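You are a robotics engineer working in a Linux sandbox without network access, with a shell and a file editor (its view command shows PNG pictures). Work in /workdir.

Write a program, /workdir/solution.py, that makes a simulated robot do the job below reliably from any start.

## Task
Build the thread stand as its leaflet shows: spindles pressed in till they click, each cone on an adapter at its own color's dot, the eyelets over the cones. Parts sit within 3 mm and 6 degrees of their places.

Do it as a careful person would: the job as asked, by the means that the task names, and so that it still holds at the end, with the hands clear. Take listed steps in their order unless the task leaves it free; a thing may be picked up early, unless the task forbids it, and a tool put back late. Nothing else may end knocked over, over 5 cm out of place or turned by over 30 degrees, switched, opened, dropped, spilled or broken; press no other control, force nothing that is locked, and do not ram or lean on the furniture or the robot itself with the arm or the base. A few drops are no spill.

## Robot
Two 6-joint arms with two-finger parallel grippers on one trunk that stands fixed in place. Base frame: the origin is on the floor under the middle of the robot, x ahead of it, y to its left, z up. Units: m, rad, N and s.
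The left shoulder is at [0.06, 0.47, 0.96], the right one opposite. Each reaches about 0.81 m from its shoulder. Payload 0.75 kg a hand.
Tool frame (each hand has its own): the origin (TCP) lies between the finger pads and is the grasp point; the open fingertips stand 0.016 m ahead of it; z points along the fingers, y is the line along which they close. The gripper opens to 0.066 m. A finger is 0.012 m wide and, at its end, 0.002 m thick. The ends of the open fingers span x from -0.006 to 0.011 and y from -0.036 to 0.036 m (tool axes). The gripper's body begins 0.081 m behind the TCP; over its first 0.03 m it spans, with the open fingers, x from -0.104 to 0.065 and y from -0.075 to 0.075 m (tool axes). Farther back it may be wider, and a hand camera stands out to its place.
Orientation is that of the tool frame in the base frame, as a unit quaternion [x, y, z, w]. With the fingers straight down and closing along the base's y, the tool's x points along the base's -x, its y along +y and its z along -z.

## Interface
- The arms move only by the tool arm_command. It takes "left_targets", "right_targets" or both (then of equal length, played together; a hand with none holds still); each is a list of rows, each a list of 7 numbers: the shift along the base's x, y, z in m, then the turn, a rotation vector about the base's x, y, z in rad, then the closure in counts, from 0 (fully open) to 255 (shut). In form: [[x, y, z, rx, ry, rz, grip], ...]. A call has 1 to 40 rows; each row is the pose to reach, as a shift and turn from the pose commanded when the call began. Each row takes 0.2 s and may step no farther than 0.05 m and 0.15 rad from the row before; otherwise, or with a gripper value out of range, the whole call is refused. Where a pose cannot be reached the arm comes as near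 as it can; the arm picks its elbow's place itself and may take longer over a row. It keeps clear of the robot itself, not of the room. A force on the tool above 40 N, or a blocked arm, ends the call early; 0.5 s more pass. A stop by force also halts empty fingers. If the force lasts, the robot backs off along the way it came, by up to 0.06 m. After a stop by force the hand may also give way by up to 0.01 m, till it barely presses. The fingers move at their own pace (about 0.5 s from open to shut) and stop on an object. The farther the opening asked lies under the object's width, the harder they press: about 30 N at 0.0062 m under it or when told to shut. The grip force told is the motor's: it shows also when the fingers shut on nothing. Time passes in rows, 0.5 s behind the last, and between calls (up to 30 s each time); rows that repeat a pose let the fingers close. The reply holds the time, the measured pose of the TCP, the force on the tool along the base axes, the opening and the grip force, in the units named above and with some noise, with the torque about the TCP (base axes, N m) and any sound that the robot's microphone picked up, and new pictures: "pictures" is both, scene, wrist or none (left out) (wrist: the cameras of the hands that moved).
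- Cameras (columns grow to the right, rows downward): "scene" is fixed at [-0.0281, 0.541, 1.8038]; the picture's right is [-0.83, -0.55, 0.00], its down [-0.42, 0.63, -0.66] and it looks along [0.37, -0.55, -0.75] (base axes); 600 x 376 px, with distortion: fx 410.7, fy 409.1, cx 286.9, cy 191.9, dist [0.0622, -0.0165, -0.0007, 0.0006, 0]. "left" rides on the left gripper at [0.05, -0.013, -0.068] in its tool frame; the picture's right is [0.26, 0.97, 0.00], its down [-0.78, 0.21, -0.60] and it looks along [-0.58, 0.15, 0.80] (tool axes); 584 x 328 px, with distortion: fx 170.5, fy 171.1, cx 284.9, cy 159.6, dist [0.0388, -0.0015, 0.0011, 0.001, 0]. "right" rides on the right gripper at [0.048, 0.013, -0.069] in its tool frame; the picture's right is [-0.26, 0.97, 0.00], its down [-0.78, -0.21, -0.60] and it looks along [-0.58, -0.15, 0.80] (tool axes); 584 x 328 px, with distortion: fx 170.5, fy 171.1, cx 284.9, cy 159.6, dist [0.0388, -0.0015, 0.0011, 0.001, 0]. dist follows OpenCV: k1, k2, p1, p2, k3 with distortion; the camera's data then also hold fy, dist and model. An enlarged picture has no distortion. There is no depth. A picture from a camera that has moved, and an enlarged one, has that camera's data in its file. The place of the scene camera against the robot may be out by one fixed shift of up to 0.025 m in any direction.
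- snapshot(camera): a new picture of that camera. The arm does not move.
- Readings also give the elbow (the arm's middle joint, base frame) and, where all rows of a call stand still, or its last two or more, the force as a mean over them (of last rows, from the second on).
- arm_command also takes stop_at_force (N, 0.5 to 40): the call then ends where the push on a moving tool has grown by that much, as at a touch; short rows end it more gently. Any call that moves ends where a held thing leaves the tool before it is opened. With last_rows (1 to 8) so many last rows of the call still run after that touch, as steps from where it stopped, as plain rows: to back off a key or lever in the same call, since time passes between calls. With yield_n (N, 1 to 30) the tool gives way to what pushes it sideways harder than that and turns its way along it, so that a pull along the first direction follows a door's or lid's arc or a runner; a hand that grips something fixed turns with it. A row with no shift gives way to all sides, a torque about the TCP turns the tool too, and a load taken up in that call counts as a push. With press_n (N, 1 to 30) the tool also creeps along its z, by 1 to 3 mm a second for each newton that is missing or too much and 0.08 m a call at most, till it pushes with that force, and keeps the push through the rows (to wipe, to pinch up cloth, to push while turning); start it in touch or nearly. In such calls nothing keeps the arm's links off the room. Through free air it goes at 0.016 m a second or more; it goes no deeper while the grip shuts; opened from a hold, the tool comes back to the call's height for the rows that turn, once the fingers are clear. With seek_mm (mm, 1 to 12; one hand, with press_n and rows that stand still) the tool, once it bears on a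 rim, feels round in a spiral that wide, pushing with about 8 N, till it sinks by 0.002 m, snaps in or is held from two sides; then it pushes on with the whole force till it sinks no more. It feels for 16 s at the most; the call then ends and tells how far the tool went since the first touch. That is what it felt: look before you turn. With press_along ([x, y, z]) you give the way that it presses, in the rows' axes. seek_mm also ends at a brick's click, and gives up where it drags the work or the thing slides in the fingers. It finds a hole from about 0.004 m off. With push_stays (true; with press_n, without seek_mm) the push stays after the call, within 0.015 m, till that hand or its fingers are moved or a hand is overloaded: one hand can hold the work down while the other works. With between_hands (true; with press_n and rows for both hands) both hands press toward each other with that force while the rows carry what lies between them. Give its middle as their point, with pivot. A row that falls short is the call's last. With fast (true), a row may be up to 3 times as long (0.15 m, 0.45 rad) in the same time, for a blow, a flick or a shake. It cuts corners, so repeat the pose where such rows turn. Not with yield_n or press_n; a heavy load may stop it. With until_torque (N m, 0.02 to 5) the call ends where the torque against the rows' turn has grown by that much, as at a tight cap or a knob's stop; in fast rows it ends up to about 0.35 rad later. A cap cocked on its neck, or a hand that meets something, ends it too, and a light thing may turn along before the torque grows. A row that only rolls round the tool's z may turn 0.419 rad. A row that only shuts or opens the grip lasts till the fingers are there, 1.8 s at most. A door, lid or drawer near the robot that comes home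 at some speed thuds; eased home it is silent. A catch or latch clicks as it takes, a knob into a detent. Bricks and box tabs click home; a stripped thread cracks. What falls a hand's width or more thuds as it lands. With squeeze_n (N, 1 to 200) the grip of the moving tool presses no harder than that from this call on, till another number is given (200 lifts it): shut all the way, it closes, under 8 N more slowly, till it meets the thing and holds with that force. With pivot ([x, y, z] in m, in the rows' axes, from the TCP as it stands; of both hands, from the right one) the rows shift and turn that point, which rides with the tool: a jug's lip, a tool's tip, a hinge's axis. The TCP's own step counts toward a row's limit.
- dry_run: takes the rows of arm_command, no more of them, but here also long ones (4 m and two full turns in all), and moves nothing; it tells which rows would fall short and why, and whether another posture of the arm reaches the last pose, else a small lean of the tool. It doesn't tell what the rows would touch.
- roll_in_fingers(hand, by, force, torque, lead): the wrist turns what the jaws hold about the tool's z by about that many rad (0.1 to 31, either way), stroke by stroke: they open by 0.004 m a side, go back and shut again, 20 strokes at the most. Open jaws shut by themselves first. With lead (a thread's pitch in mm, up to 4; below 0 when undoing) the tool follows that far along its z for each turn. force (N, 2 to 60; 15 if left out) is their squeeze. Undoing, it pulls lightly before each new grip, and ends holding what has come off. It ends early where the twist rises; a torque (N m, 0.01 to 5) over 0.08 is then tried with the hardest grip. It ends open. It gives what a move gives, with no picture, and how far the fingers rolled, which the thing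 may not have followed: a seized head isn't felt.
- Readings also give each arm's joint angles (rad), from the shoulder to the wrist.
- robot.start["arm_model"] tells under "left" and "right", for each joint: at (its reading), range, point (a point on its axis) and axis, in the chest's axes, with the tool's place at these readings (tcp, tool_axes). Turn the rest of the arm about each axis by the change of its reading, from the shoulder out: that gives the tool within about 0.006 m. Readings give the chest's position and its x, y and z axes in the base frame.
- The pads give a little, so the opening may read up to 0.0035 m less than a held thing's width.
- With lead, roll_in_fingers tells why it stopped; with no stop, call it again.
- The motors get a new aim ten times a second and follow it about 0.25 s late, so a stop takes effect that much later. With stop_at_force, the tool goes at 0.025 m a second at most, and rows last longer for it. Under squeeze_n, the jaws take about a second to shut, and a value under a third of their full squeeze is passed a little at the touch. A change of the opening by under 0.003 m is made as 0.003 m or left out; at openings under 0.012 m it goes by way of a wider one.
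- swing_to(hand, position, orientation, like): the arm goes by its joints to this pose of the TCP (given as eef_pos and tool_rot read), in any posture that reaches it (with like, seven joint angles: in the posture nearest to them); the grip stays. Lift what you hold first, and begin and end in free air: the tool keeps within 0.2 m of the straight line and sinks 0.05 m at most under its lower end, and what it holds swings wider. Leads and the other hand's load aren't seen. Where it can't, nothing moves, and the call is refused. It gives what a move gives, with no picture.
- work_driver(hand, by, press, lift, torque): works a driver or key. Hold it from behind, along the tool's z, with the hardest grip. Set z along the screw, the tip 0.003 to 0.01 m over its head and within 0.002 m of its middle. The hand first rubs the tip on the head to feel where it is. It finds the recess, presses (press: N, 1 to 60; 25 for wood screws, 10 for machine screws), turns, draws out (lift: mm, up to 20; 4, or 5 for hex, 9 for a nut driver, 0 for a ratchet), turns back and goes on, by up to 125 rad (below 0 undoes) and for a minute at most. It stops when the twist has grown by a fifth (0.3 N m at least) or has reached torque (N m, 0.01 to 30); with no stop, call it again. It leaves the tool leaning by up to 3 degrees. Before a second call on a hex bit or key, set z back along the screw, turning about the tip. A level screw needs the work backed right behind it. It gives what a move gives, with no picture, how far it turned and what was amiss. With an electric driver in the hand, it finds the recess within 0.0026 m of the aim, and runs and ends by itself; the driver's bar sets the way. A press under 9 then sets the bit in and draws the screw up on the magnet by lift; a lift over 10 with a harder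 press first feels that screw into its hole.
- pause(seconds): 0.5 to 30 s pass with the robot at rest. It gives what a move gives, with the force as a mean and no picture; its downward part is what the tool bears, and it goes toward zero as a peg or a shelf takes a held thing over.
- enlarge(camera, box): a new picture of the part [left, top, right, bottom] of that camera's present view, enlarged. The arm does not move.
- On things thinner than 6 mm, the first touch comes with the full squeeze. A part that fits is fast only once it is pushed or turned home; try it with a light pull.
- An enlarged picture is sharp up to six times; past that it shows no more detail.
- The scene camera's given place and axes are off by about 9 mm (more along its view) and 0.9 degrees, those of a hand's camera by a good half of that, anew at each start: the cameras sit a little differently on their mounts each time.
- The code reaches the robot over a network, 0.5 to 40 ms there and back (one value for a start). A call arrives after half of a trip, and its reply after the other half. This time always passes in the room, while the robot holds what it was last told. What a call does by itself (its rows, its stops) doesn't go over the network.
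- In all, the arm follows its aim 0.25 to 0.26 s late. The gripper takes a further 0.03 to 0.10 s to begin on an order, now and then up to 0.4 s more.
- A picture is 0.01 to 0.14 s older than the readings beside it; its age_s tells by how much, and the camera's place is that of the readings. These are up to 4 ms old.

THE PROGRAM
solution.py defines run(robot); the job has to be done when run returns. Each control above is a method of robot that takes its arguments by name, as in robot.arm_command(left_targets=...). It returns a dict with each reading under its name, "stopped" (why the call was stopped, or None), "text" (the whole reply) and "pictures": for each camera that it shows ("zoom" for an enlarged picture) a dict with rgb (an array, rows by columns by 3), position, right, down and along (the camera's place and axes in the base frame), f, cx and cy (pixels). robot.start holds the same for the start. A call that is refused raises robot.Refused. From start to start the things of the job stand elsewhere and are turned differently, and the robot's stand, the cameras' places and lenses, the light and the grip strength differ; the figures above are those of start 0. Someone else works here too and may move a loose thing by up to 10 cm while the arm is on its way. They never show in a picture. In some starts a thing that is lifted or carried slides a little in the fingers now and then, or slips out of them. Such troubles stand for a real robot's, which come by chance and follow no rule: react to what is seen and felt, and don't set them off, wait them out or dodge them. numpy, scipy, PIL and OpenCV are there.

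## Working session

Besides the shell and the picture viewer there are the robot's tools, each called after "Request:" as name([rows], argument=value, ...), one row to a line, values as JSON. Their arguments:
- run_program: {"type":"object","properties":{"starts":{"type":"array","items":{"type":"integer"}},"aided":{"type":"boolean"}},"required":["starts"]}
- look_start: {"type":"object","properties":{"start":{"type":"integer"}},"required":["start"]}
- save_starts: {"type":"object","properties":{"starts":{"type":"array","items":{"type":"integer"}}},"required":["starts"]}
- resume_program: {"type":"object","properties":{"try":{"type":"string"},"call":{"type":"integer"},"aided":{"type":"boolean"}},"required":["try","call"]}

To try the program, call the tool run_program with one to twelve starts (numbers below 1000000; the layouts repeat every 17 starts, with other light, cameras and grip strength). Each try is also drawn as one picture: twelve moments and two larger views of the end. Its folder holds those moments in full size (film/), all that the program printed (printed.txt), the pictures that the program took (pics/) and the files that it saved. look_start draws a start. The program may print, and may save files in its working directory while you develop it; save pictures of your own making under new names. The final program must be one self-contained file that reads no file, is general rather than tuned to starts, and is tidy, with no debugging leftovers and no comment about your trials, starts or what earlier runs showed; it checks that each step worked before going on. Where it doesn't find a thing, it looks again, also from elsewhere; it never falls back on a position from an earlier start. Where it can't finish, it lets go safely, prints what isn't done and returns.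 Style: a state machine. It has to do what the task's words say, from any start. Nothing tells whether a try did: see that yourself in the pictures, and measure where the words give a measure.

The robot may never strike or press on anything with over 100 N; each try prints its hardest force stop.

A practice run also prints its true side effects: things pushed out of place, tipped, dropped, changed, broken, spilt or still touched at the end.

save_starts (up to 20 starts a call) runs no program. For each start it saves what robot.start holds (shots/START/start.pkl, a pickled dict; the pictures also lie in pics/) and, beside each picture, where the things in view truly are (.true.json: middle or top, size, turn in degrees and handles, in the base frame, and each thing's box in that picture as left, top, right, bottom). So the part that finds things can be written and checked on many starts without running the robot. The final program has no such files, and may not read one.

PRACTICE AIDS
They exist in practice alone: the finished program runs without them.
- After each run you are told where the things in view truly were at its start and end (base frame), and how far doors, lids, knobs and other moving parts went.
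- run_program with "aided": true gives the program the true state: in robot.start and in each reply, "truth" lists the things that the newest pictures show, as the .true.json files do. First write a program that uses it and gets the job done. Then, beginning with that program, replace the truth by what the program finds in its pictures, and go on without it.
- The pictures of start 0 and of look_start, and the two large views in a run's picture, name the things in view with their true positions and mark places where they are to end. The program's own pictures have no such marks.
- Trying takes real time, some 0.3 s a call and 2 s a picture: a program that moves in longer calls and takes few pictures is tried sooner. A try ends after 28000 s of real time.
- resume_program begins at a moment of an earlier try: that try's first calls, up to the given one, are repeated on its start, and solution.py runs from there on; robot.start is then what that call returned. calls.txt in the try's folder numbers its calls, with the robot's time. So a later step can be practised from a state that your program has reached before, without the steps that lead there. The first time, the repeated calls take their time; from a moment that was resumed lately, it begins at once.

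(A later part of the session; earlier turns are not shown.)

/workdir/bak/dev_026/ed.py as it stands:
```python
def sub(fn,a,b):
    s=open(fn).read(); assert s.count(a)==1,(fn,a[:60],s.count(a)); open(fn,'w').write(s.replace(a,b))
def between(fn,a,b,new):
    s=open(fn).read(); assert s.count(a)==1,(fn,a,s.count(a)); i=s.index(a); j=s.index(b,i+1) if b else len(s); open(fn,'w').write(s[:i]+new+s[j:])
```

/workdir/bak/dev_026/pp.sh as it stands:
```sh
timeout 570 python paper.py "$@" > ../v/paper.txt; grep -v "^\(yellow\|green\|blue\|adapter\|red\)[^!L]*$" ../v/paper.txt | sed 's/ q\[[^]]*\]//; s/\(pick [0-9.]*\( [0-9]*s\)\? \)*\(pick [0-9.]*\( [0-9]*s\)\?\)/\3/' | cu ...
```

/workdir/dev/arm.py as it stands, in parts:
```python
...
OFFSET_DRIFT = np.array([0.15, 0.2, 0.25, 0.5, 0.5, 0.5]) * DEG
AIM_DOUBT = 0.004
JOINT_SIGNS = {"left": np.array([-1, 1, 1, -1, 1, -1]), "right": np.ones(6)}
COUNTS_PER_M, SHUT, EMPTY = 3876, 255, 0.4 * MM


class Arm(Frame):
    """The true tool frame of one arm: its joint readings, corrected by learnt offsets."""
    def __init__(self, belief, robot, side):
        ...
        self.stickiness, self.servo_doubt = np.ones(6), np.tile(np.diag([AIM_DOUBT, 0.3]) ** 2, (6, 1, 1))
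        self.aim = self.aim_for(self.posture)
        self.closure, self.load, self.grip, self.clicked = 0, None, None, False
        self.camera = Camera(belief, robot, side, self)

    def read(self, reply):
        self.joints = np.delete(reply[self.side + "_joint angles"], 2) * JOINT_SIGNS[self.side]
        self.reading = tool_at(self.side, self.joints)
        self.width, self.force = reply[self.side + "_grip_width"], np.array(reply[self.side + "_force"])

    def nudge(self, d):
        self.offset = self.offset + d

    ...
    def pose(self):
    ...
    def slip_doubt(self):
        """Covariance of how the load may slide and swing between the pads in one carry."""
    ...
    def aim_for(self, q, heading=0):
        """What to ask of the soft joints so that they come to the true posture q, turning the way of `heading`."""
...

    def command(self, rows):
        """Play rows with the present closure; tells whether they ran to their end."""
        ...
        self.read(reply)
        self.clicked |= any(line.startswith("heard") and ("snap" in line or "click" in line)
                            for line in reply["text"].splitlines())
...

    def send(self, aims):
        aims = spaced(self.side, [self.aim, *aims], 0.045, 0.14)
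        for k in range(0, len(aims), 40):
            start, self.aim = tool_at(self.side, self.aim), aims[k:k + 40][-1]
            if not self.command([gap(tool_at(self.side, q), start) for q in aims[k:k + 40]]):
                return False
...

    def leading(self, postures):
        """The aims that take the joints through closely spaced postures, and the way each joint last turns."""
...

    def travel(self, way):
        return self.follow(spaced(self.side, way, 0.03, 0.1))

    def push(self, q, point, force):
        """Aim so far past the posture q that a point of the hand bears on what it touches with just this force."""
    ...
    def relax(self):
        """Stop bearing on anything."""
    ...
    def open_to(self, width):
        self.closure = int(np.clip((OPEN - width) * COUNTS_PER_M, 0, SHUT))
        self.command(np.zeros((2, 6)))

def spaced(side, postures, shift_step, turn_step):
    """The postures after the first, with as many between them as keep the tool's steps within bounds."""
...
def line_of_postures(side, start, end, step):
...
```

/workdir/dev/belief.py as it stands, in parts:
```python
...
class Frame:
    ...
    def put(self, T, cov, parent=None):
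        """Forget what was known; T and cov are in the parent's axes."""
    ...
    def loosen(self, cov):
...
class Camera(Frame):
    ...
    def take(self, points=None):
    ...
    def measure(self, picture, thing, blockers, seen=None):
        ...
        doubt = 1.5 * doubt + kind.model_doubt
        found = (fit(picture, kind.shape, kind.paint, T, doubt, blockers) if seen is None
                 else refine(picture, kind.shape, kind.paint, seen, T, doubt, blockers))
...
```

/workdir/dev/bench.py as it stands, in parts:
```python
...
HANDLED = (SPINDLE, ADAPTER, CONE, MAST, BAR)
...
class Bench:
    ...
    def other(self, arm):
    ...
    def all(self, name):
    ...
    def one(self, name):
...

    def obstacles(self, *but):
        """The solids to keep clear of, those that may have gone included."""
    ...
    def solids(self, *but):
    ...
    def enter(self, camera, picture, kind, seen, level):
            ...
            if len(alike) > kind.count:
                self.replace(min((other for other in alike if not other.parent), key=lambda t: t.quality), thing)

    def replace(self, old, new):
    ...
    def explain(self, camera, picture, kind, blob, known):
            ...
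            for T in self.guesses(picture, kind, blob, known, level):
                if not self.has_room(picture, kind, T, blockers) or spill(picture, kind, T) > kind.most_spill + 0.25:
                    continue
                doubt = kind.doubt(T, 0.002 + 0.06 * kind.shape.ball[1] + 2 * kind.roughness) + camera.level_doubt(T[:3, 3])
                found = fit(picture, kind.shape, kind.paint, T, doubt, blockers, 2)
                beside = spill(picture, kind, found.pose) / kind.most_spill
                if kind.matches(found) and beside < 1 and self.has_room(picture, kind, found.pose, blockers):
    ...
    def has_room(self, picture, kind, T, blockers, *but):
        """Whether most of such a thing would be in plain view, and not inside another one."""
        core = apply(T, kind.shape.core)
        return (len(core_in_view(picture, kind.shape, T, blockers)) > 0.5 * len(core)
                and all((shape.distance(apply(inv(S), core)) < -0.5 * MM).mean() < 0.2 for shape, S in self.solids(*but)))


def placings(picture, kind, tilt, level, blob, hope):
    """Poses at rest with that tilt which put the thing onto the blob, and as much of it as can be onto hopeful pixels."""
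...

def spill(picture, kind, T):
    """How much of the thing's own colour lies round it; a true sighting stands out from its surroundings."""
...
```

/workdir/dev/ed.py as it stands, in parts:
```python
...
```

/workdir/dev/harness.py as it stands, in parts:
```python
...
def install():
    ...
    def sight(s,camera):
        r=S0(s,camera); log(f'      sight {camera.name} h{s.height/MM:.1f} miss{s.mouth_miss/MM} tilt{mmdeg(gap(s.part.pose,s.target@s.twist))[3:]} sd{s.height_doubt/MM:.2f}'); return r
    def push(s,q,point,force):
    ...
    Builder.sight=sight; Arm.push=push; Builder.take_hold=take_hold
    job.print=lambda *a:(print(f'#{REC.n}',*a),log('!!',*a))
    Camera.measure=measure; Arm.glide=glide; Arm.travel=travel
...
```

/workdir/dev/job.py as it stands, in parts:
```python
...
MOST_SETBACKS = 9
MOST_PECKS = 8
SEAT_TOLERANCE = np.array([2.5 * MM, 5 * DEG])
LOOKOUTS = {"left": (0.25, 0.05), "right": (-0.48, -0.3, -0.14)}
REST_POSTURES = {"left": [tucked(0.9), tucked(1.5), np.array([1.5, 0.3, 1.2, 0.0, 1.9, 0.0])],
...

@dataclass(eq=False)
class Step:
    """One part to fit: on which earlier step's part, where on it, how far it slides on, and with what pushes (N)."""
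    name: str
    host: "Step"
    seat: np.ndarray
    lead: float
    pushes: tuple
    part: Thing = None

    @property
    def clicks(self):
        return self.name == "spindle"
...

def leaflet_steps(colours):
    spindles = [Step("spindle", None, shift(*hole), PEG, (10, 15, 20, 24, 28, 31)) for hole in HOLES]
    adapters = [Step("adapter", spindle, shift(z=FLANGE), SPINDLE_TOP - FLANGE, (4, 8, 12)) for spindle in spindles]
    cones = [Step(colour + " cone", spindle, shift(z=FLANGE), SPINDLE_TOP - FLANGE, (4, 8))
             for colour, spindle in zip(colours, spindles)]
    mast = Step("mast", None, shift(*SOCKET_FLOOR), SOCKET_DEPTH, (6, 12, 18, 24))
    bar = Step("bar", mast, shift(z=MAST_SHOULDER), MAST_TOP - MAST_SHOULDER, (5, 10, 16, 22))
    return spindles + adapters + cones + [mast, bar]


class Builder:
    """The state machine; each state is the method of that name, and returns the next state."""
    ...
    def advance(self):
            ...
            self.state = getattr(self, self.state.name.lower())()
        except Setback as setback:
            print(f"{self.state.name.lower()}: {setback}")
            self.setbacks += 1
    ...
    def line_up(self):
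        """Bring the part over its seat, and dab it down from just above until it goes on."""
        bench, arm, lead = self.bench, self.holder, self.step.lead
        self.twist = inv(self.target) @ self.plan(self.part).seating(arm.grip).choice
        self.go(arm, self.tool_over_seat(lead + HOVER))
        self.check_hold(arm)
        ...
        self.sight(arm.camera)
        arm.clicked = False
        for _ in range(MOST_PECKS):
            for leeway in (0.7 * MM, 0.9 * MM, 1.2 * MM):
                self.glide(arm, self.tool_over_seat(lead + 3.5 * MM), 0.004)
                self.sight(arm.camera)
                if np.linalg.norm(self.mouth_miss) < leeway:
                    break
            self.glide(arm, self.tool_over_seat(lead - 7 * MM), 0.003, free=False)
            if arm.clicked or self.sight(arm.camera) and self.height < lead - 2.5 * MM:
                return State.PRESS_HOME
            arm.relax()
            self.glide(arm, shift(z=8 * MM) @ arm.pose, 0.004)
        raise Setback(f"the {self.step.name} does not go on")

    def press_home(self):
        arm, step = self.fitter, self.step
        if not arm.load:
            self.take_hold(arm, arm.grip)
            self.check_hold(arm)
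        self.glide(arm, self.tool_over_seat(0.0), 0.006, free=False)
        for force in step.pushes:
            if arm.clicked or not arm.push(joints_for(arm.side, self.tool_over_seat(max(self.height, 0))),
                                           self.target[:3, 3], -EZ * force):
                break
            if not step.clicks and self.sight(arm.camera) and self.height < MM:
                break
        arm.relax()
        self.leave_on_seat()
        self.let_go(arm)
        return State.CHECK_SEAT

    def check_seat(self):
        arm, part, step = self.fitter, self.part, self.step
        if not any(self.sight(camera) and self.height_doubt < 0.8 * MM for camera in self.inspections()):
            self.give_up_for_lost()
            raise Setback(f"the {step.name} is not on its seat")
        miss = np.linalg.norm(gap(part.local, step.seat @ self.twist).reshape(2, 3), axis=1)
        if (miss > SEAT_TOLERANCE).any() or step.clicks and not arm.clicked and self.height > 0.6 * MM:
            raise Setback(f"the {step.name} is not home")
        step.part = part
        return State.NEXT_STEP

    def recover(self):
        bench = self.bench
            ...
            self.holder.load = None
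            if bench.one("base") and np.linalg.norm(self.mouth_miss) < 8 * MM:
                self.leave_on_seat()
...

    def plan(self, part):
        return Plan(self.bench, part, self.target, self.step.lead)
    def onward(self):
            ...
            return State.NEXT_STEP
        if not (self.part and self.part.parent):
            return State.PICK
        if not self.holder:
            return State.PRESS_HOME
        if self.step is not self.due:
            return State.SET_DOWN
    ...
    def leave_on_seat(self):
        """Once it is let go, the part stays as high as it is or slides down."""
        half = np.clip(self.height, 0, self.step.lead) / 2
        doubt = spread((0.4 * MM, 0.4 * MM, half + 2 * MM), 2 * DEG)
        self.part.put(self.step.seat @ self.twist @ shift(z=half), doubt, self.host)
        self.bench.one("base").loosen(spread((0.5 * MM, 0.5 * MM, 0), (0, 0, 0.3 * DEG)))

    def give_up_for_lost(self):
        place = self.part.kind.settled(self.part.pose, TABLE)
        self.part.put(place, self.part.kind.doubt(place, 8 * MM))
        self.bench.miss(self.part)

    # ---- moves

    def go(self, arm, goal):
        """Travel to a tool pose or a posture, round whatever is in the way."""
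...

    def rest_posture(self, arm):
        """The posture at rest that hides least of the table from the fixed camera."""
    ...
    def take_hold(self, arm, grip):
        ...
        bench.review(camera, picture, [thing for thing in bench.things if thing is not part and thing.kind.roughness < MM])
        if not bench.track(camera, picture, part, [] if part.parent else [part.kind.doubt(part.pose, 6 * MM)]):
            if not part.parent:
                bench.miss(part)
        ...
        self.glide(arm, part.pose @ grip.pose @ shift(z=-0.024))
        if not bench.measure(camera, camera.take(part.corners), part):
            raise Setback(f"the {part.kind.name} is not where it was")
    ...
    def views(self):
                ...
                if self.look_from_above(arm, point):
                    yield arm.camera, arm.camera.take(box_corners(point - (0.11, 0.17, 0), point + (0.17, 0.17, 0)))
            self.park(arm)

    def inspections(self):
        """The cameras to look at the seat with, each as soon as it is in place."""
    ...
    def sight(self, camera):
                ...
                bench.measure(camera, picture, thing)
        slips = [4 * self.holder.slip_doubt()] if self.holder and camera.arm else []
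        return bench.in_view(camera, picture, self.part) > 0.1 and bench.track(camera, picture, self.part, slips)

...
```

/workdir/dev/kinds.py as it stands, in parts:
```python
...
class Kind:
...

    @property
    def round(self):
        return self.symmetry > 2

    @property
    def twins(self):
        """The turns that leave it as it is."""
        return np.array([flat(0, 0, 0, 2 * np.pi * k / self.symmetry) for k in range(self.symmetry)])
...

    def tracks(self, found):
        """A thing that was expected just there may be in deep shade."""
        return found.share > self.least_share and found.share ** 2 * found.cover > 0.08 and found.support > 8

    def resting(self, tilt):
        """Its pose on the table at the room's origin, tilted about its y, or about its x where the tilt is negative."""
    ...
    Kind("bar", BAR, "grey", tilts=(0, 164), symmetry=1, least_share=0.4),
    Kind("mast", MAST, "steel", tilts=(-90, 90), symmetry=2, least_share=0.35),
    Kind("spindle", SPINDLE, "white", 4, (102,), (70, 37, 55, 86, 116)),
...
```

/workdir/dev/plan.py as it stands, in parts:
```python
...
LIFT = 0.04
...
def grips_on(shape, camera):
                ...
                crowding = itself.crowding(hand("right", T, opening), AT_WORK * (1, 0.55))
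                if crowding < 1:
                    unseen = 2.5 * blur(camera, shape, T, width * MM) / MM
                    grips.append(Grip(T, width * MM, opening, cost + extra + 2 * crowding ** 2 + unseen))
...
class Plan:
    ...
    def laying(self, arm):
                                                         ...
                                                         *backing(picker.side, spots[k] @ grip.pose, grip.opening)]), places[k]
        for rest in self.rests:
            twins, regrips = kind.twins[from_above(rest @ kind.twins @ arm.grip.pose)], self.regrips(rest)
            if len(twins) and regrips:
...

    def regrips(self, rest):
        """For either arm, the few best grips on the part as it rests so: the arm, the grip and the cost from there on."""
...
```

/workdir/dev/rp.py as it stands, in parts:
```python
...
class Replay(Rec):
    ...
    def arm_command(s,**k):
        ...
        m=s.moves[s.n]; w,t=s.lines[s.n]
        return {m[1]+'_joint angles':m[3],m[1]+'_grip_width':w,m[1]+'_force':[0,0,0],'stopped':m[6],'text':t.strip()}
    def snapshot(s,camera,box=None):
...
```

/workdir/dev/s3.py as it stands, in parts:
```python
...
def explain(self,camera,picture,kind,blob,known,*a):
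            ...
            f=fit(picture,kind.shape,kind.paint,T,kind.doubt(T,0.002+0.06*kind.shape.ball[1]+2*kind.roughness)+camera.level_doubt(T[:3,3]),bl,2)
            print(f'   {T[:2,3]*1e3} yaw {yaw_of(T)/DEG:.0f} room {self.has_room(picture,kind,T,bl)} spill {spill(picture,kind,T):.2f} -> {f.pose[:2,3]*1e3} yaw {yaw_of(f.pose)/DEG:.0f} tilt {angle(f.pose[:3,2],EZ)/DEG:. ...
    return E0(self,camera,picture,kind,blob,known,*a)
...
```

```bash
cd /workdir/dev && python - <<'E'
from ed import *
sub('kinds.py','''    def tracks(self, found):
        """A thing that was expected just there may be in deep shade."""
        return found.share > self.least_share and found.share ** 2 * found.cover > 0.08 and found.support > 8
''','''    def tracks(self, found):
        """Where a thing is expected just there, a good outline will do without its colour."""
        coloured = found.share > self.least_share and found.share ** 2 * found.cover > 0.08
        return (coloured or found.share > 0.6) and found.support > 8
''')
sub('kinds.py','''    @property
    def twins(self):''','''    @property
    def sheen(self):
        """What it may look like in deep shade, or where it mirrors its neighbours."""
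        return "pale" if self.paint in ("white", "grey", "steel", "beige") else self.paint

    @property
    def twins(self):''')
sub('kinds.py','symmetry=2, least_share=0.35),','symmetry=2, least_share=0.43),')
sub('belief.py','fit(picture, kind.shape, kind.paint, T, doubt, blockers) if seen','fit(picture, kind.shape, kind.sheen, T, doubt, blockers) if seen')

sub('bench.py','''                if not self.has_room(picture, kind, T, blockers) or spill(picture, kind, T) > kind.most_spill + 0.25:
                    continue
''','''                if not self.has_room(picture, kind, T, blockers) or spill(picture, kind, T, known) > kind.most_spill + 0.25:
                    continue
''')
sub('bench.py','beside = spill(picture, kind, found.pose) / kind.most_spill','beside = spill(picture, kind, found.pose, known) / kind.most_spill')
between('bench.py','def spill(','','''def spill(picture, kind, T, known):
    """How much that looks like the thing lies round it; a true sighting stands out from its surroundings."""
    own = picture.silhouette(kind.shape, T)
    ring = grown(own, 6) & ~grown(own, 2)
    alike = np.where(known | (kind.shape is not MAST), picture.likeness(kind.paint), picture.likeness(kind.sheen))
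    return alike[ring].sum() / max(ring.sum(), 1)
''')
sub('bench.py','''        core = apply(T, kind.shape.core)
        return (len(core_in_view(picture, kind.shape, T, blockers)) > 0.5 * len(core)
                and all((shape.distance(apply(inv(S), core)) < -0.5 * MM).mean() < 0.2 for shape, S in self.solids(*but)))
''','''        core = apply(T, kind.shape.core)
        skins = {other.shape: 2 * other.roughness for other in KINDS.values()}
        return (len(core_in_view(picture, kind.shape, T, blockers)) > 0.5 * len(core)
                and all((shape.distance(apply(inv(S), core)) < skins.get(shape, 0) - 0.8 * MM).mean() < 0.2
                        for shape, S in self.solids(*but)))
''')
sub('s3.py','spill(picture,kind,T):','spill(picture,kind,T,known):'); sub('s3.py','spill(picture,kind,f.pose):','spill(picture,kind,f.pose,known):')
E
cat s2.py | head -40; timeout 575 python s3.py | cut -c1-250
```

```text
"""survey results against the truth"""
from harness import *
import harness
NAMES={'thread stand base':'base','cone adapter':'adapter','flat mast':'mast','thread guide bar':'bar','cone spindle':'spindle','spindle rack':'rack','flower vase':'vase','thread stand leaflet':'leaflet','pin dish':'dish','spool of red thread':'spool','thimble':'thimble'}
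def rundir(L): return [d for d in sorted(glob.glob('/workdir/runs/02[234]_start*')) if int(d.split('start')[-1])%17==L][-1]
def truth_of(L):
    th={}
    for n,d,tr in pickle.load(open(rundir(L)+'/shots.pkl','rb')):
        for t in tr: th[(t['name'],tuple(np.round(t['centre'],2)))]=t
    for t in pickle.load(open(f'../data/{L}.pkl','rb'))['truth']: th.setdefault((t['name'],tuple(np.round(t['centre'],2))),t)
    out=[]
    for t in th.values():
        if not any(o['name']==t['name'] and np.linalg.norm(np.subtract(o['centre'],t['centre']))<.012 for o in out): out.append(t)
    return out
def compare(b,truth):
    tr=[(NAMES.get(t['name'],t['name'].replace(' thread','')),t) for t in truth]; tr=[t for t in tr if t[0] in KINDS]
    ref=[t for n,t in tr if n=='base'][0]; base=b.one('base')
    off=np.array(ref['centre'][:2])-base.middle[:2] if base else 0
    out=[];used=set();worst=(0,'')
    for n,t in tr:
        c=[(np.linalg.norm(x.middle[:2]+off-t['centre'][:2]),i,x) for i,x in enumerate(b.things) if x.kind.name==n and x.present]
        if not c or min(c)[0]>.025: out.append('MISS '+n+str(t['centre'][:2])); continue
        d,i,x=min(c); used.add(i); tilt=angle(x.pose[:3,2],EZ)/DEG
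        if abs(tilt-t['tilt'])>6: out.append(f"TILT {n} {tilt:.0f}/{t['tilt']}")
        if not x.kind.round and abs(wrap(x.kind.symmetry*(yaw_of(x.pose)-(t['yaw']+90)*DEG)))>5*DEG: out.append(f"YAW {n} {yaw_of(x.pose)/DEG:.0f}/{t['yaw']+90}")
        if n not in('leaflet','spindle'): worst=max(worst,(d,n))
    for i,x in enumerate(b.things):
        if i not in used and (sum(n==x.kind.name for n,_ in tr)>=x.kind.count): out.append(f'{"FALSE" if x.present else "ghost"} {x.kind.name} {x.middle[:2]} q{x.quality:.2f}')
    for n,k in KINDS.items():
        if len(b.all(n))<k.count and not any(o.startswith('MISS '+n) for o in out): out.append('short '+n)
    return f'off {np.round(off*1e3)} worst {worst[0]*1e3:.0f} {worst[1]} '+'; '.join(out)
if __name__=='__main__':
  for L in range(17):
    b=load(glob.glob(rundir(L)+'/st/*zend*')[0])
    print(L,''.join(s.name[0] for s in b.steps[8:12]),f'front {b.bench.front:.2f} wall {b.bench.wall:.2f}',compare(b.bench,truth_of(L)))
0 25s 252MB 2 off [-4.  1.] worst 13 vase YAW mast -11/-14.0
1 28s 257MB 3 off [-5. -0.] worst 7 vase MISS thimble[0.59, 0.03]
2 21s 252MB 3 off [ 4. -0.] worst 6 vase 
3 30s 270MB 2 off [ 2. -8.] worst 10 red cone 
4 29s 252MB 2 off [ 4. -4.] worst 4 blue cone 
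5 26s 293MB 3 off [3. 0.] worst 5 thimble 
6 26s 252MB 3 off [1. 3.] worst 7 vase 
7 29s 293MB 3 off [ 3. -1.] worst 6 vase 
8 27s 252MB 3 off [-2. -4.] worst 4 vase 
9 28s 303MB 3 off [-3. -2.] worst 4 vase 
10 23s 252MB 3 off [1. 4.] worst 6 vase 
11 27s 303MB 3 off [1. 3.] worst 5 vase 
12 25s 252MB 2 off [ 0. -4.] worst 11 vase 
13 27s 303MB 3 off [0. 0.] worst 5 rack YAW mast 5/1.0
14 31s 252MB 2 off [ 5. -6.] worst 10 vase 
15 29s 303MB 2 off [-1. -5.] worst 7 vase 
16 19s 252MB 3 off [-1. -3.] worst 5 red cone 
```

```bash
cd /workdir/dev && python - <<'E'
from ed import *
# ---- arm
sub('arm.py','''AIM_DOUBT = 0.004
''','''AIM_DOUBT = 0.004
# How far each joint is drawn back before a stroke, so that it has got going when it arrives.
RUN_UP = np.array([8, 10, 12, 15, 15, 15]) * 1e-3
''')
between('arm.py','    def read(self, reply):','    def nudge','''    def read(self, reply):
        """The joint angles are told more coarsely than the tool's position, so they only give its turn."""
        turned = tool_at(self.side, np.delete(reply[self.side + "_joint angles"], 2) * JOINT_SIGNS[self.side])
        self.reading = pose(turned[:3, :3], reply[self.side + "_eef_pos"])
        self.joints, self.width = joints_for(self.side, self.reading), reply[self.side + "_grip_width"]

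''')
sub('arm.py','''        self.aim = self.aim_for(self.posture)
        self.closure,''','''        self.aim, self.trim = self.aim_for(self.posture), np.zeros(6)
        self.closure,''')
between('arm.py','    def command(self, rows):','        self.clicked |=','''    def command(self, aims):
        """Play the aims with the present closure; tells whether they ran to their end."""
        before, start = self.joints, tool_at(self.side, self.aim)
        rows = [[*map(float, gap(tool_at(self.side, q), start)), self.closure] for q in aims]
        reply = self.robot.arm_command(**{self.side + "_targets": rows}, pictures="none")
        self.aim = aims[-1]
        self.read(reply)
''')
between('arm.py','    def send(self, aims):','    def leading','''    def send(self, aims):
        aims = spaced(self.side, [self.aim, *aims], 0.045, 0.14)
        return all(self.command(aims[k:k + 40]) for k in range(0, len(aims), 40))

''')
sub('arm.py','''    def push(self, q, point, force):''','''    def come_down(self, T):
        """Come straight down to T. Such strokes repeat closely, so each one trims the aim of the next."""
        postures = line_of_postures(self.side, shift(z=0.009) @ T, T, 0.002)
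        top, end = postures[0], postures[-1]
        heading = np.where(end - top < -0.0004, -1, 1)
        drawn = [self.aim_for(top, -heading)] + 2 * [self.aim_for(top - heading * RUN_UP, -heading)]
        stroke = [self.aim_for(q, heading) for q in (top, *postures, end, end)]
        arrived = self.send(np.array(drawn + stroke) + self.trim)
        self.trim = self.trim + 0.8 * (end - self.posture).clip(-0.02, 0.02)
        return arrived

    def sink(self, depth):
        """Carry the last stroke on, with no joint turning back."""
        step = joints_for(self.side, shift(z=-depth) @ self.pose) - self.posture
        return self.send(self.aim + np.outer((1 / 3, 2 / 3, 1, 1), step))

    def push(self, q, point, force):''')
sub('arm.py','''    def travel(self, way):
        return''','''    def travel(self, way):
        self.trim = np.zeros(6)
        return''')
sub('arm.py','self.command(np.zeros((2, 6)))','self.command(2 * [self.aim])')

# ---- bench
sub('bench.py','''self.replace(min((other for other in alike if not other.parent), key=lambda t: t.quality), thing)''',
 '''unsure = [other for other in alike if other.misses or not other.parent]
                self.replace(min(unsure, key=lambda other: other.quality), thing)''')
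sub('bench.py','''    def obstacles(self, *but):''','''    def complete(self):
        """Whether all that is to be handled, and all that is tall enough to be in the way, has been found."""
        return all(len(self.all(kind.name)) == kind.count for kind in KINDS.values()
                   if kind.shape in HANDLED or kind.shape.bounds[1][2] > 0.1)

    def obstacles(self, *but):''')

# ---- plan
sub('plan.py','''                if crowding < 1:
                    unseen''','''                if crowding < 1 and shape.distance((T @ camera.told_mount)[:3, 3]) > 0.025:
                    unseen''')
between('plan.py','        for rest in self.rests:\n            twins, regrips','    def regrips','''        for poses, rest, cost in self.releases(arm):
            regrips = self.regrips(rest) if len(poses) and cost < best.cost else []
            if regrips:
                places = spots @ rng.choice(poses, len(spots))
                tools = places @ arm.grip.pose
                later = np.array([ease(picker.side, spots @ grip.pose, LIFT) + cost for picker, grip, cost in regrips])
                best = cheapest(cost + ease(arm.side, tools, LIFT) + later.min(0), settle, 2000, best)
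        return best

    def releases(self, arm):
        """The part's poses over the room's origin in which the arm can let it go, the rest it comes to, and a cost."""
        kind, grip = self.part.kind, arm.grip
        for rest in self.rests:
            poses = rest @ kind.twins
            yield poses[from_above(poses @ grip.pose)], rest, 0
        # Failing those, it is let go aslant with its lowest point on the table, and settles by itself.
        for lean in range(-30, 50, 15):
            tool = pose(rot(-EY * lean * DEG) @ DOWN)
            T = tool @ inv(grip.pose)
            parts = zip([*hand(arm.side, tool, grip.opening), (kind.shape, T)], (4 * MM, 9 * MM, MM))
            lowest = min(apply(S, shape.vertices)[:, 2].min() - margin for (shape, S), margin in parts)
            x, y, z = apply(T, kind.shape.ball[0])
            yield np.array([shift(-x, -y, TABLE - lowest) @ T]), self.rests[0], 30 + 300 * (z - lowest)

''')

# ---- job
between('job.py','@dataclass(eq=False)\nclass Step:','    @property\n    def clicks','''@dataclass(eq=False)
class Step:
    """One part to fit: on which earlier step's part and where, how far it slides on, its play, and the pushes (N)."""
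    name: str
    host: "Step"
    seat: np.ndarray
    lead: float
    play: float
    pushes: tuple
    part: Thing = None

''')
between('job.py','def leaflet_steps(colours):','class Builder','''def leaflet_steps(colours):
    flange, shank = shift(z=FLANGE), SPINDLE_TOP - FLANGE
    spindles = [Step("spindle", None, shift(*hole), PEG, 0.2 * DEG, (10, 15, 20, 24, 28, 31)) for hole in HOLES]
    adapters = [Step("adapter", spindle, flange, shank, DEG, (4, 8, 12)) for spindle in spindles]
    cones = [Step(colour + " cone", spindle, flange, shank, DEG, (4, 8)) for colour, spindle in zip(colours, spindles)]
    mast = Step("mast", None, shift(*SOCKET_FLOOR), SOCKET_DEPTH, 0.7 * DEG, (6, 12, 18, 24))
    bar = Step("bar", mast, shift(z=MAST_SHOULDER), MAST_TOP - MAST_SHOULDER, DEG, (5, 10, 16, 22))
    return spindles + adapters + cones + [mast, bar]


''')
sub('job.py','''        except Setback as setback:
            print(f"{self.state.name.lower()}: {setback}")''','''        except Exception as setback:  # A refused call or a failed computation is a setback like any other.
            print(f"{self.state.name.lower()}: {setback}")''')
between('job.py','        arm.clicked = False\n','    def recover(self):','''        arm.clicked = False
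        for peck in range(MOST_PECKS):
            aside = (rot(EZ * 2.4 * peck) @ EX)[:2] * 0.45 * MM * peck ** 0.5
            self.poise(arm, aside)
            if self.dab(arm, aside):
                return State.PRESS_HOME
        raise Setback(f"the {self.step.name} does not go on")

    def press_home(self):
        arm, step = self.fitter, self.step
        if not arm.load:
            self.take_hold(arm, arm.grip)
            self.check_hold(arm)
        self.glide(arm, self.tool_over_seat(0.0), 0.006, free=False)
        for force in () if arm.clicked else step.pushes:
            posture = joints_for(arm.side, self.tool_over_seat(max(self.height, 0)))
            if not arm.push(posture, self.target[:3, 3], -EZ * force) or arm.clicked:
                break
            if self.sight(arm.camera) and (self.height < MM and not step.clicks or self.off_line() > 4 * MM):
                break
        arm.relax()
        if not arm.clicked and self.height > step.lead - ENGAGED:
            raise Setback(f"the {step.name} does not go on")
        self.leave_on_seat()
        self.let_go(arm)
        return State.CHECK_SEAT

    def check_seat(self):
        part, step = self.part, self.step
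        for camera in self.inspections():
            self.sight(camera)
            if part.quality and self.height_doubt < 0.8 * MM and self.is_home:
                break
        if not part.quality:
            self.bench.miss(part)
            raise Setback(f"the {step.name} is not to be seen on its seat")
        if not self.is_home:
            raise Setback(f"the {step.name} is not home")
        part.put(step.seat @ self.twist, spread((0.3 * MM, 0.3 * MM, 0.2 * MM), step.play), self.host)
        step.part = part
        return State.NEXT_STEP

''')
sub('job.py','np.linalg.norm(self.mouth_miss) < 8 * MM','self.off_line() < 8 * MM')
sub('job.py','MOST_PECKS = 8\n','MOST_PECKS = 8\nENGAGED = 2.5 * MM\n')
between('job.py','    @property\n    def mouth_miss','    def plan(self','''    @property
    def is_home(self):
        miss = np.linalg.norm(gap(self.part.local, self.step.seat @ self.twist).reshape(2, 3), axis=1)
        return (miss < SEAT_TOLERANCE).all() and (not self.step.clicks or self.fitter.clicked or self.height < 0.6 * MM)

    def off_line(self, aside=(0, 0)):
        """How far sideways the end that goes on first is off its line."""
        tip = EZ * -PEG if self.step.clicks else np.zeros(3)
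        return np.linalg.norm(apply(inv(self.target) @ self.part.pose, tip)[:2] - aside)

    def tool_over_seat(self, height, aside=(0, 0)):
        return self.target @ shift(*aside, height) @ self.twist @ inv(self.part.local)

''')
sub('job.py','''        if not (self.part and self.part.parent):
            return State.PICK
        if not self.holder:
            return State.PRESS_HOME
''','''        if self.part and self.part.parent and self.part.misses and not self.holder:
            self.give_up_for_lost()
        if not (self.part and self.part.parent):
            return State.PICK
        if not self.holder:
            return State.CHECK_SEAT if self.is_home else State.PRESS_HOME
''')
between('job.py','        half = np.clip(self.height','    def give_up_for_lost','''        half = np.clip(self.height, 0, self.step.lead) / 2
        unsure = half + min(2 * self.height_doubt, 2 * MM) + (2 if self.step.clicks else 0.6) * MM
        self.part.put(self.step.seat @ self.twist @ shift(z=half), spread((0.4 * MM, 0.4 * MM, unsure), 2 * DEG), self.host)
        self.part.quality = 0.0
        self.allow_for_touch()

    def allow_for_touch(self):
        """A touch may have shifted the base, and tilted the host within its play."""
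        self.bench.one("base").loosen(spread((0.4 * MM, 0.4 * MM, 0), (0, 0, 0.2 * DEG)))
        if self.step.host:
            self.host.loosen(spread(0, self.step.host.play))

''')
sub('job.py','''    def rest_posture(self, arm):''','''    def poise(self, arm, aside):
        """Bring the part to just over its seat, or a little aside of that, stroke by stroke."""
        for leeway in np.array([0.5, 0.6, 0.7, 0.9, 1.1, 1.3]) * MM:
            goal = self.tool_over_seat(self.step.lead + 3 * MM, aside)
            if np.linalg.norm(gap(goal, arm.pose)[:3]) > 2 * HOVER or not arm.come_down(goal):
                raise Setback(f"the {self.step.name} cannot be brought over its seat")
            if not self.sight(arm.camera):
                raise Setback(f"the {self.step.name} is not in the hand as it was")
            if self.off_line(aside) < leeway:
                return

    def dab(self, arm, aside):
        """Lower the part until it goes on or slides off its line; tells whether it is on."""
        for depth in np.array([4, 4, 5, 6]) * MM:
            if not arm.sink(depth):
                raise Setback(f"the {arm.side} hand was stopped")
            self.allow_for_touch()
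            if arm.clicked or self.sight(arm.camera) and self.height < self.step.lead - ENGAGED:
                return True
            if min(self.off_line(), self.off_line(aside)) > 1.5 * MM:
                return False
        return self.height < self.step.lead - MM

    def rest_posture(self, arm):''')
between('job.py','        if not bench.track(camera, picture, part, [] if part.parent','            if not part.parent:','''        nudges = [] if part.parent else [part.kind.doubt(part.pose, 5 * MM) + spread(0, DEG)]
        if not bench.track(camera, picture, part, nudges):
''')
sub('job.py','if not bench.measure(camera, camera.take(part.corners), part):','if not bench.track(camera, camera.take(part.corners), part, nudges or [spread(MM, DEG)]):')
sub('job.py','''point + (0.17, 0.17, 0)))
''','''point + (0.17, 0.17, 0)))
                    if not bench.complete():
                        yield arm.camera, arm.camera.take()
''')
sub('job.py','''        slips = [4 * self.holder.slip_doubt()] if self.holder and camera.arm else []
''','''        slips = [4 * self.holder.slip_doubt() if self.holder else spread(MM, 1.5 * DEG)] if camera.arm else []
''')
sub('job.py','''        bench, arm, lead = self.bench, self.holder, self.step.lead
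        self.twist = inv(self.target) @ self.plan(self.part).seating(arm.grip).choice
        self.go(arm, self.tool_over_seat(lead + HOVER))''','''        bench, arm = self.bench, self.holder
        self.twist = inv(self.target) @ self.plan(self.part).seating(arm.grip).choice
        self.go(arm, self.tool_over_seat(self.step.lead + HOVER))''')

# ---- harness
sub('harness.py',"miss{s.mouth_miss/MM}","miss{apply(inv(s.target)@s.part.pose,EZ*-PEG*s.step.clicks)[:2]/MM}")
sub('harness.py',"    job.print=lambda *a:(print(f'#{REC.n}',*a),log('!!',*a))","""    def say(*a):
        print(f'#{REC.n}',*a); log('!!',*a)
        if sys.exc_info()[0] not in (None,Setback): traceback.print_exc(file=sys.stdout)
    job.print=say
    C0=Arm.come_down; K0=Arm.sink
    def come_down(s,T):
        r=C0(s,T); log(f'      stroke miss {mmdeg(gap(s.pose,T))} trim {s.trim*1e3}'); return r
    def sink(s,d):
        T=s.pose; r=K0(s,d); log(f'      sink {d/MM:.0f} moved {mmdeg(gap(s.pose,T))}'); return r
    Arm.come_down=come_down; Arm.sink=sink""")
sub('rp.py',"m[1]+'_force':[0,0,0]","m[1]+'_eef_pos':m[4]")
E
cat paper.py lg.py; grep -n "\.force" *.py | head
```

```text
"""dry run of the real state machine on recorded surveys with perfect moves and no pictures"""
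from harness import *
import harness
OUT=[]
def follow(s,postures,free=True): s.joints=postures[-1]-s.offset; return True
def open_to(s,w):
    s.closure=SHUT if w==0 else 0; s.width=s.want if w==0 else w
def push(s,q,p,f): s.clicked=True; return True
Arm.follow=follow; Arm.open_to=open_to; Arm.push=push; Arm.relax=lambda s:True
Camera.take=lambda s,points=None:None
for n in ('review','track','measure','look_for','study','panorama'): setattr(Bench,n,lambda *a,**k:True)
Builder.sight=lambda s,c:True; Builder.height_doubt=0
H0=Builder.take_hold
def take_hold(s,arm,g):
    arm.want=g.width; OUT.append(f'{arm.side[0].upper()}:{desc(g)}'); return H0(s,arm,g)
Builder.take_hold=take_hold
def timed(cls,name,tag):
    f=getattr(cls,name)
    def g(*a,**k):
        t=time.process_time(); r=f(*a,**k); t=time.process_time()-t
        if tag=='route':
            if r is None: OUT.append('ROUTE-FAIL')
            if t>2: OUT.append(f'route {t:.0f}s')
        elif tag!='pick' or t>2 or r is not a[1]: OUT.append(f'{tag} {r.cost:.1f}'+(f'{r.choice[:2,3]} yaw{yaw_of(r.choice)/DEG:.0f}' if tag=='LAY' and r.choice is not None else f'{r.choice[0][:3,3]-(a[0].bench.front,0,TABLE)}' if tag=='pass' and r.choice else '')+(f' {t:.0f}s' if t>2 else ''))
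        return r
    setattr(cls,name,g)
timed(Plan,'laying','LAY'); timed(Plan,'picking','pick'); timed(Plan,'passing','pass'); timed(job,'route','route')
L0=Builder.line_up
def line_up(s):
    r=L0(s); a=s.holder; OUT.append(f'seat {s.plan(s.part).seating(a.grip).cost:.1f} q{np.round(a.posture,1)}'.replace('  ',' ')); return r
Builder.line_up=line_up
def paper(L,only=None):
    Plan.pass_costs.clear()
    B=load(f'../data/sv{L}.pkl'); B.state=State.NEXT_STEP; lines=[f'== L{L}']; t0=time.process_time()
    while B.state is not State.END:
        try:
            if len(OUT)>22: raise Setback('LOOP')
            B.state=getattr(B,B.state.name.lower())()
        except Setback as e:
            OUT.append(f'!!! {B.state.name} {e}'); save(B,f'../data/fail{L}_{B.steps.index(B.step)}.pkl')
            part=B.part or next(iter(B.bench.loose(B.step.name)),None) or Thing(B.bench.belief,KINDS[B.step.name],np.eye(4),spread(0,0))
            for a in B.bench.arms: a.load=None; a.joints=B.rest_posture(a)-a.offset
            part.put(B.step.seat,spread(0,0),B.host); B.step.part=part; B.state=State.NEXT_STEP
        if B.state is State.NEXT_STEP and OUT: lines.append(f'{B.step.name[:7]:7} '+' '.join(OUT)); OUT.clear()
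    print('\n'.join(lines)+f'\ncpu {time.process_time()-t0:.0f}',flush=True)
if __name__=='__main__':
    from multiprocessing import Pool
    with Pool(2) as P: P.map(paper,[int(a) for a in sys.argv[1:]] or range(17),1)
"""lg.py RUN [from to]: condensed log"""
import sys,glob,re
def cond(run,lo=0,hi=10**9):
    out=[];n=0
    for l in open(run+'/log.txt'):
        l=l.rstrip()
        m=re.match(r'== call (\d+) (\w+) (.*) done',l)
        if m:
            n=int(m[1])
            if lo<=n<=hi and m[2]!='NEXT_STEP': out.append(('\n' if m[2] in('PICK','RECOVER','SURVEY') else ' | ')+(f'{n} {m[2][:5]} {m[3]}' if m[2]=='PICK' else f'{n} {m[2][:5]}'))
            continue
        if not lo<=n<=hi: continue
        if m:=re.match(r' +GRIP (\w)\w+ (.*) at .* tilt (\d+)',l): out.append(f' {m[1].upper()}:{m[2]} t{m[3]}')
        elif m:=re.match(r' +sight (\w)\w+ h(\S+) miss\[(.*)\] tilt',l): out.append(f' {"s" if m[1]=="s" else ""}{m[2]}/{sum(float(x)**2 for x in m[3].split())**.5:.1f}')
        elif m:=re.match(r' +push (\S+) sank (\S+) click (\w)',l): out.append(f' P{float(m[1]):.0f}:{m[2]}{"*" if m[3]=="T" else ""}')
        elif m:=re.match(r' +#\d+ (\w)\w+ (new )?(.*) FAILED',l): out.append(f' x{m[1]}{m[3][:4]}')
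        elif l.startswith('!!'): out.append(' '+l)
        elif m:=re.match(r'#(\d+) \w \d+ rows g(\d+).*w(\S+) (.*)',l):
            if m[4].strip(): out.append(f' <{m[1]} {m[4].strip()[:70]}>')
            if ' 2 rows g255' in l: out.append(f' w{m[3]}')
    return ''.join(out)
if __name__=='__main__':
    for run in sorted(glob.glob(f'/workdir/runs/{sys.argv[1]}*')): print(run,cond(run,*map(int,sys.argv[2:])))
```

```bash
cd /workdir/dev && python - <<'E'
from ed import *
sub('paper.py',"Arm.relax=lambda s:True","Arm.relax=lambda s:True\nArm.come_down=lambda s,T:s.glide(T); Arm.sink=lambda s,d:s.glide(shift(z=-d)@s.pose)")
sub('paper.py',"Builder.sight=lambda s,c:True;","Builder.sight=lambda s,c:setattr(s.part,'quality',1) or True;")
sub('paper.py',"B.state=State.NEXT_STEP; lines","B.state=State.NEXT_STEP; B.steps=leaflet_steps([s.name.split()[0] for s in B.steps[8:12]]); lines")
E
sh pp.sh 4 7 2>&1 | tail -40
```

```text
== L4
spindle pick 5.7 3s R:h36 w11/21 l-60 c3.1 seat 2.0
spindle pick 6.4 L:h2 w4/18 l90 c2.3 pass 1.5[ 0.1  -0.09  0.11] 7s R:h40 w11/25 l15 c0.9 seat 0.1
spindle pick 7.0 7s L:h19 w11/25 l60 c1.7 pass 2.9[ 0.12 -0.09  0.1 ] R:h54 w11/25 l45 c1.9 seat 0.5
spindle pick 8.7 3s L:h2 w4/18 l90 c3.1 pass 1.3[ 0.13 -0.11  0.15] 8s R:h31 w11/25 l15 c0.5 seat 0.1
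mast    pick 3.9 R:h121 w24/38 l-75 c1.9 seat 1.4
bar     pick 4.4 R:h19 w32/42 l30 c3.5 seat 0.9
cpu 105
== L7
spindle pick 6.4 3s L:h2 w4/18 l90 c2.3 pass 2.1[0.16 0.04 0.19] 21s R:h40 w11/25 l30 c1.0 seat 0.2
spindle pick 7.1 2s L:h19 w11/25 l60 c1.7 pass 3.3[0.12 0.   0.16] R:h54 w11/25 l45 c1.9 seat 0.5
spindle pick 10.5 3s L:h2 w4/18 l90 c3.2 pass 1.7[0.16 0.07 0.16] 22s R:h31 w11/25 l15 c0.5 seat 0.1
spindle pick 10.6 3s L:h2 w4/14 l90 c5.2 pass 1.5[ 0.09 -0.09  0.11] 28s R:h31 w11/25 l0 c0.6 seat 0.0
mast    pick 2.5 R:h99 w8/22 l-45 c1.5 seat 0.7
bar     pick 4.5 R:h19 w32/42 l30 c3.4 seat 0.6
cpu 165
```

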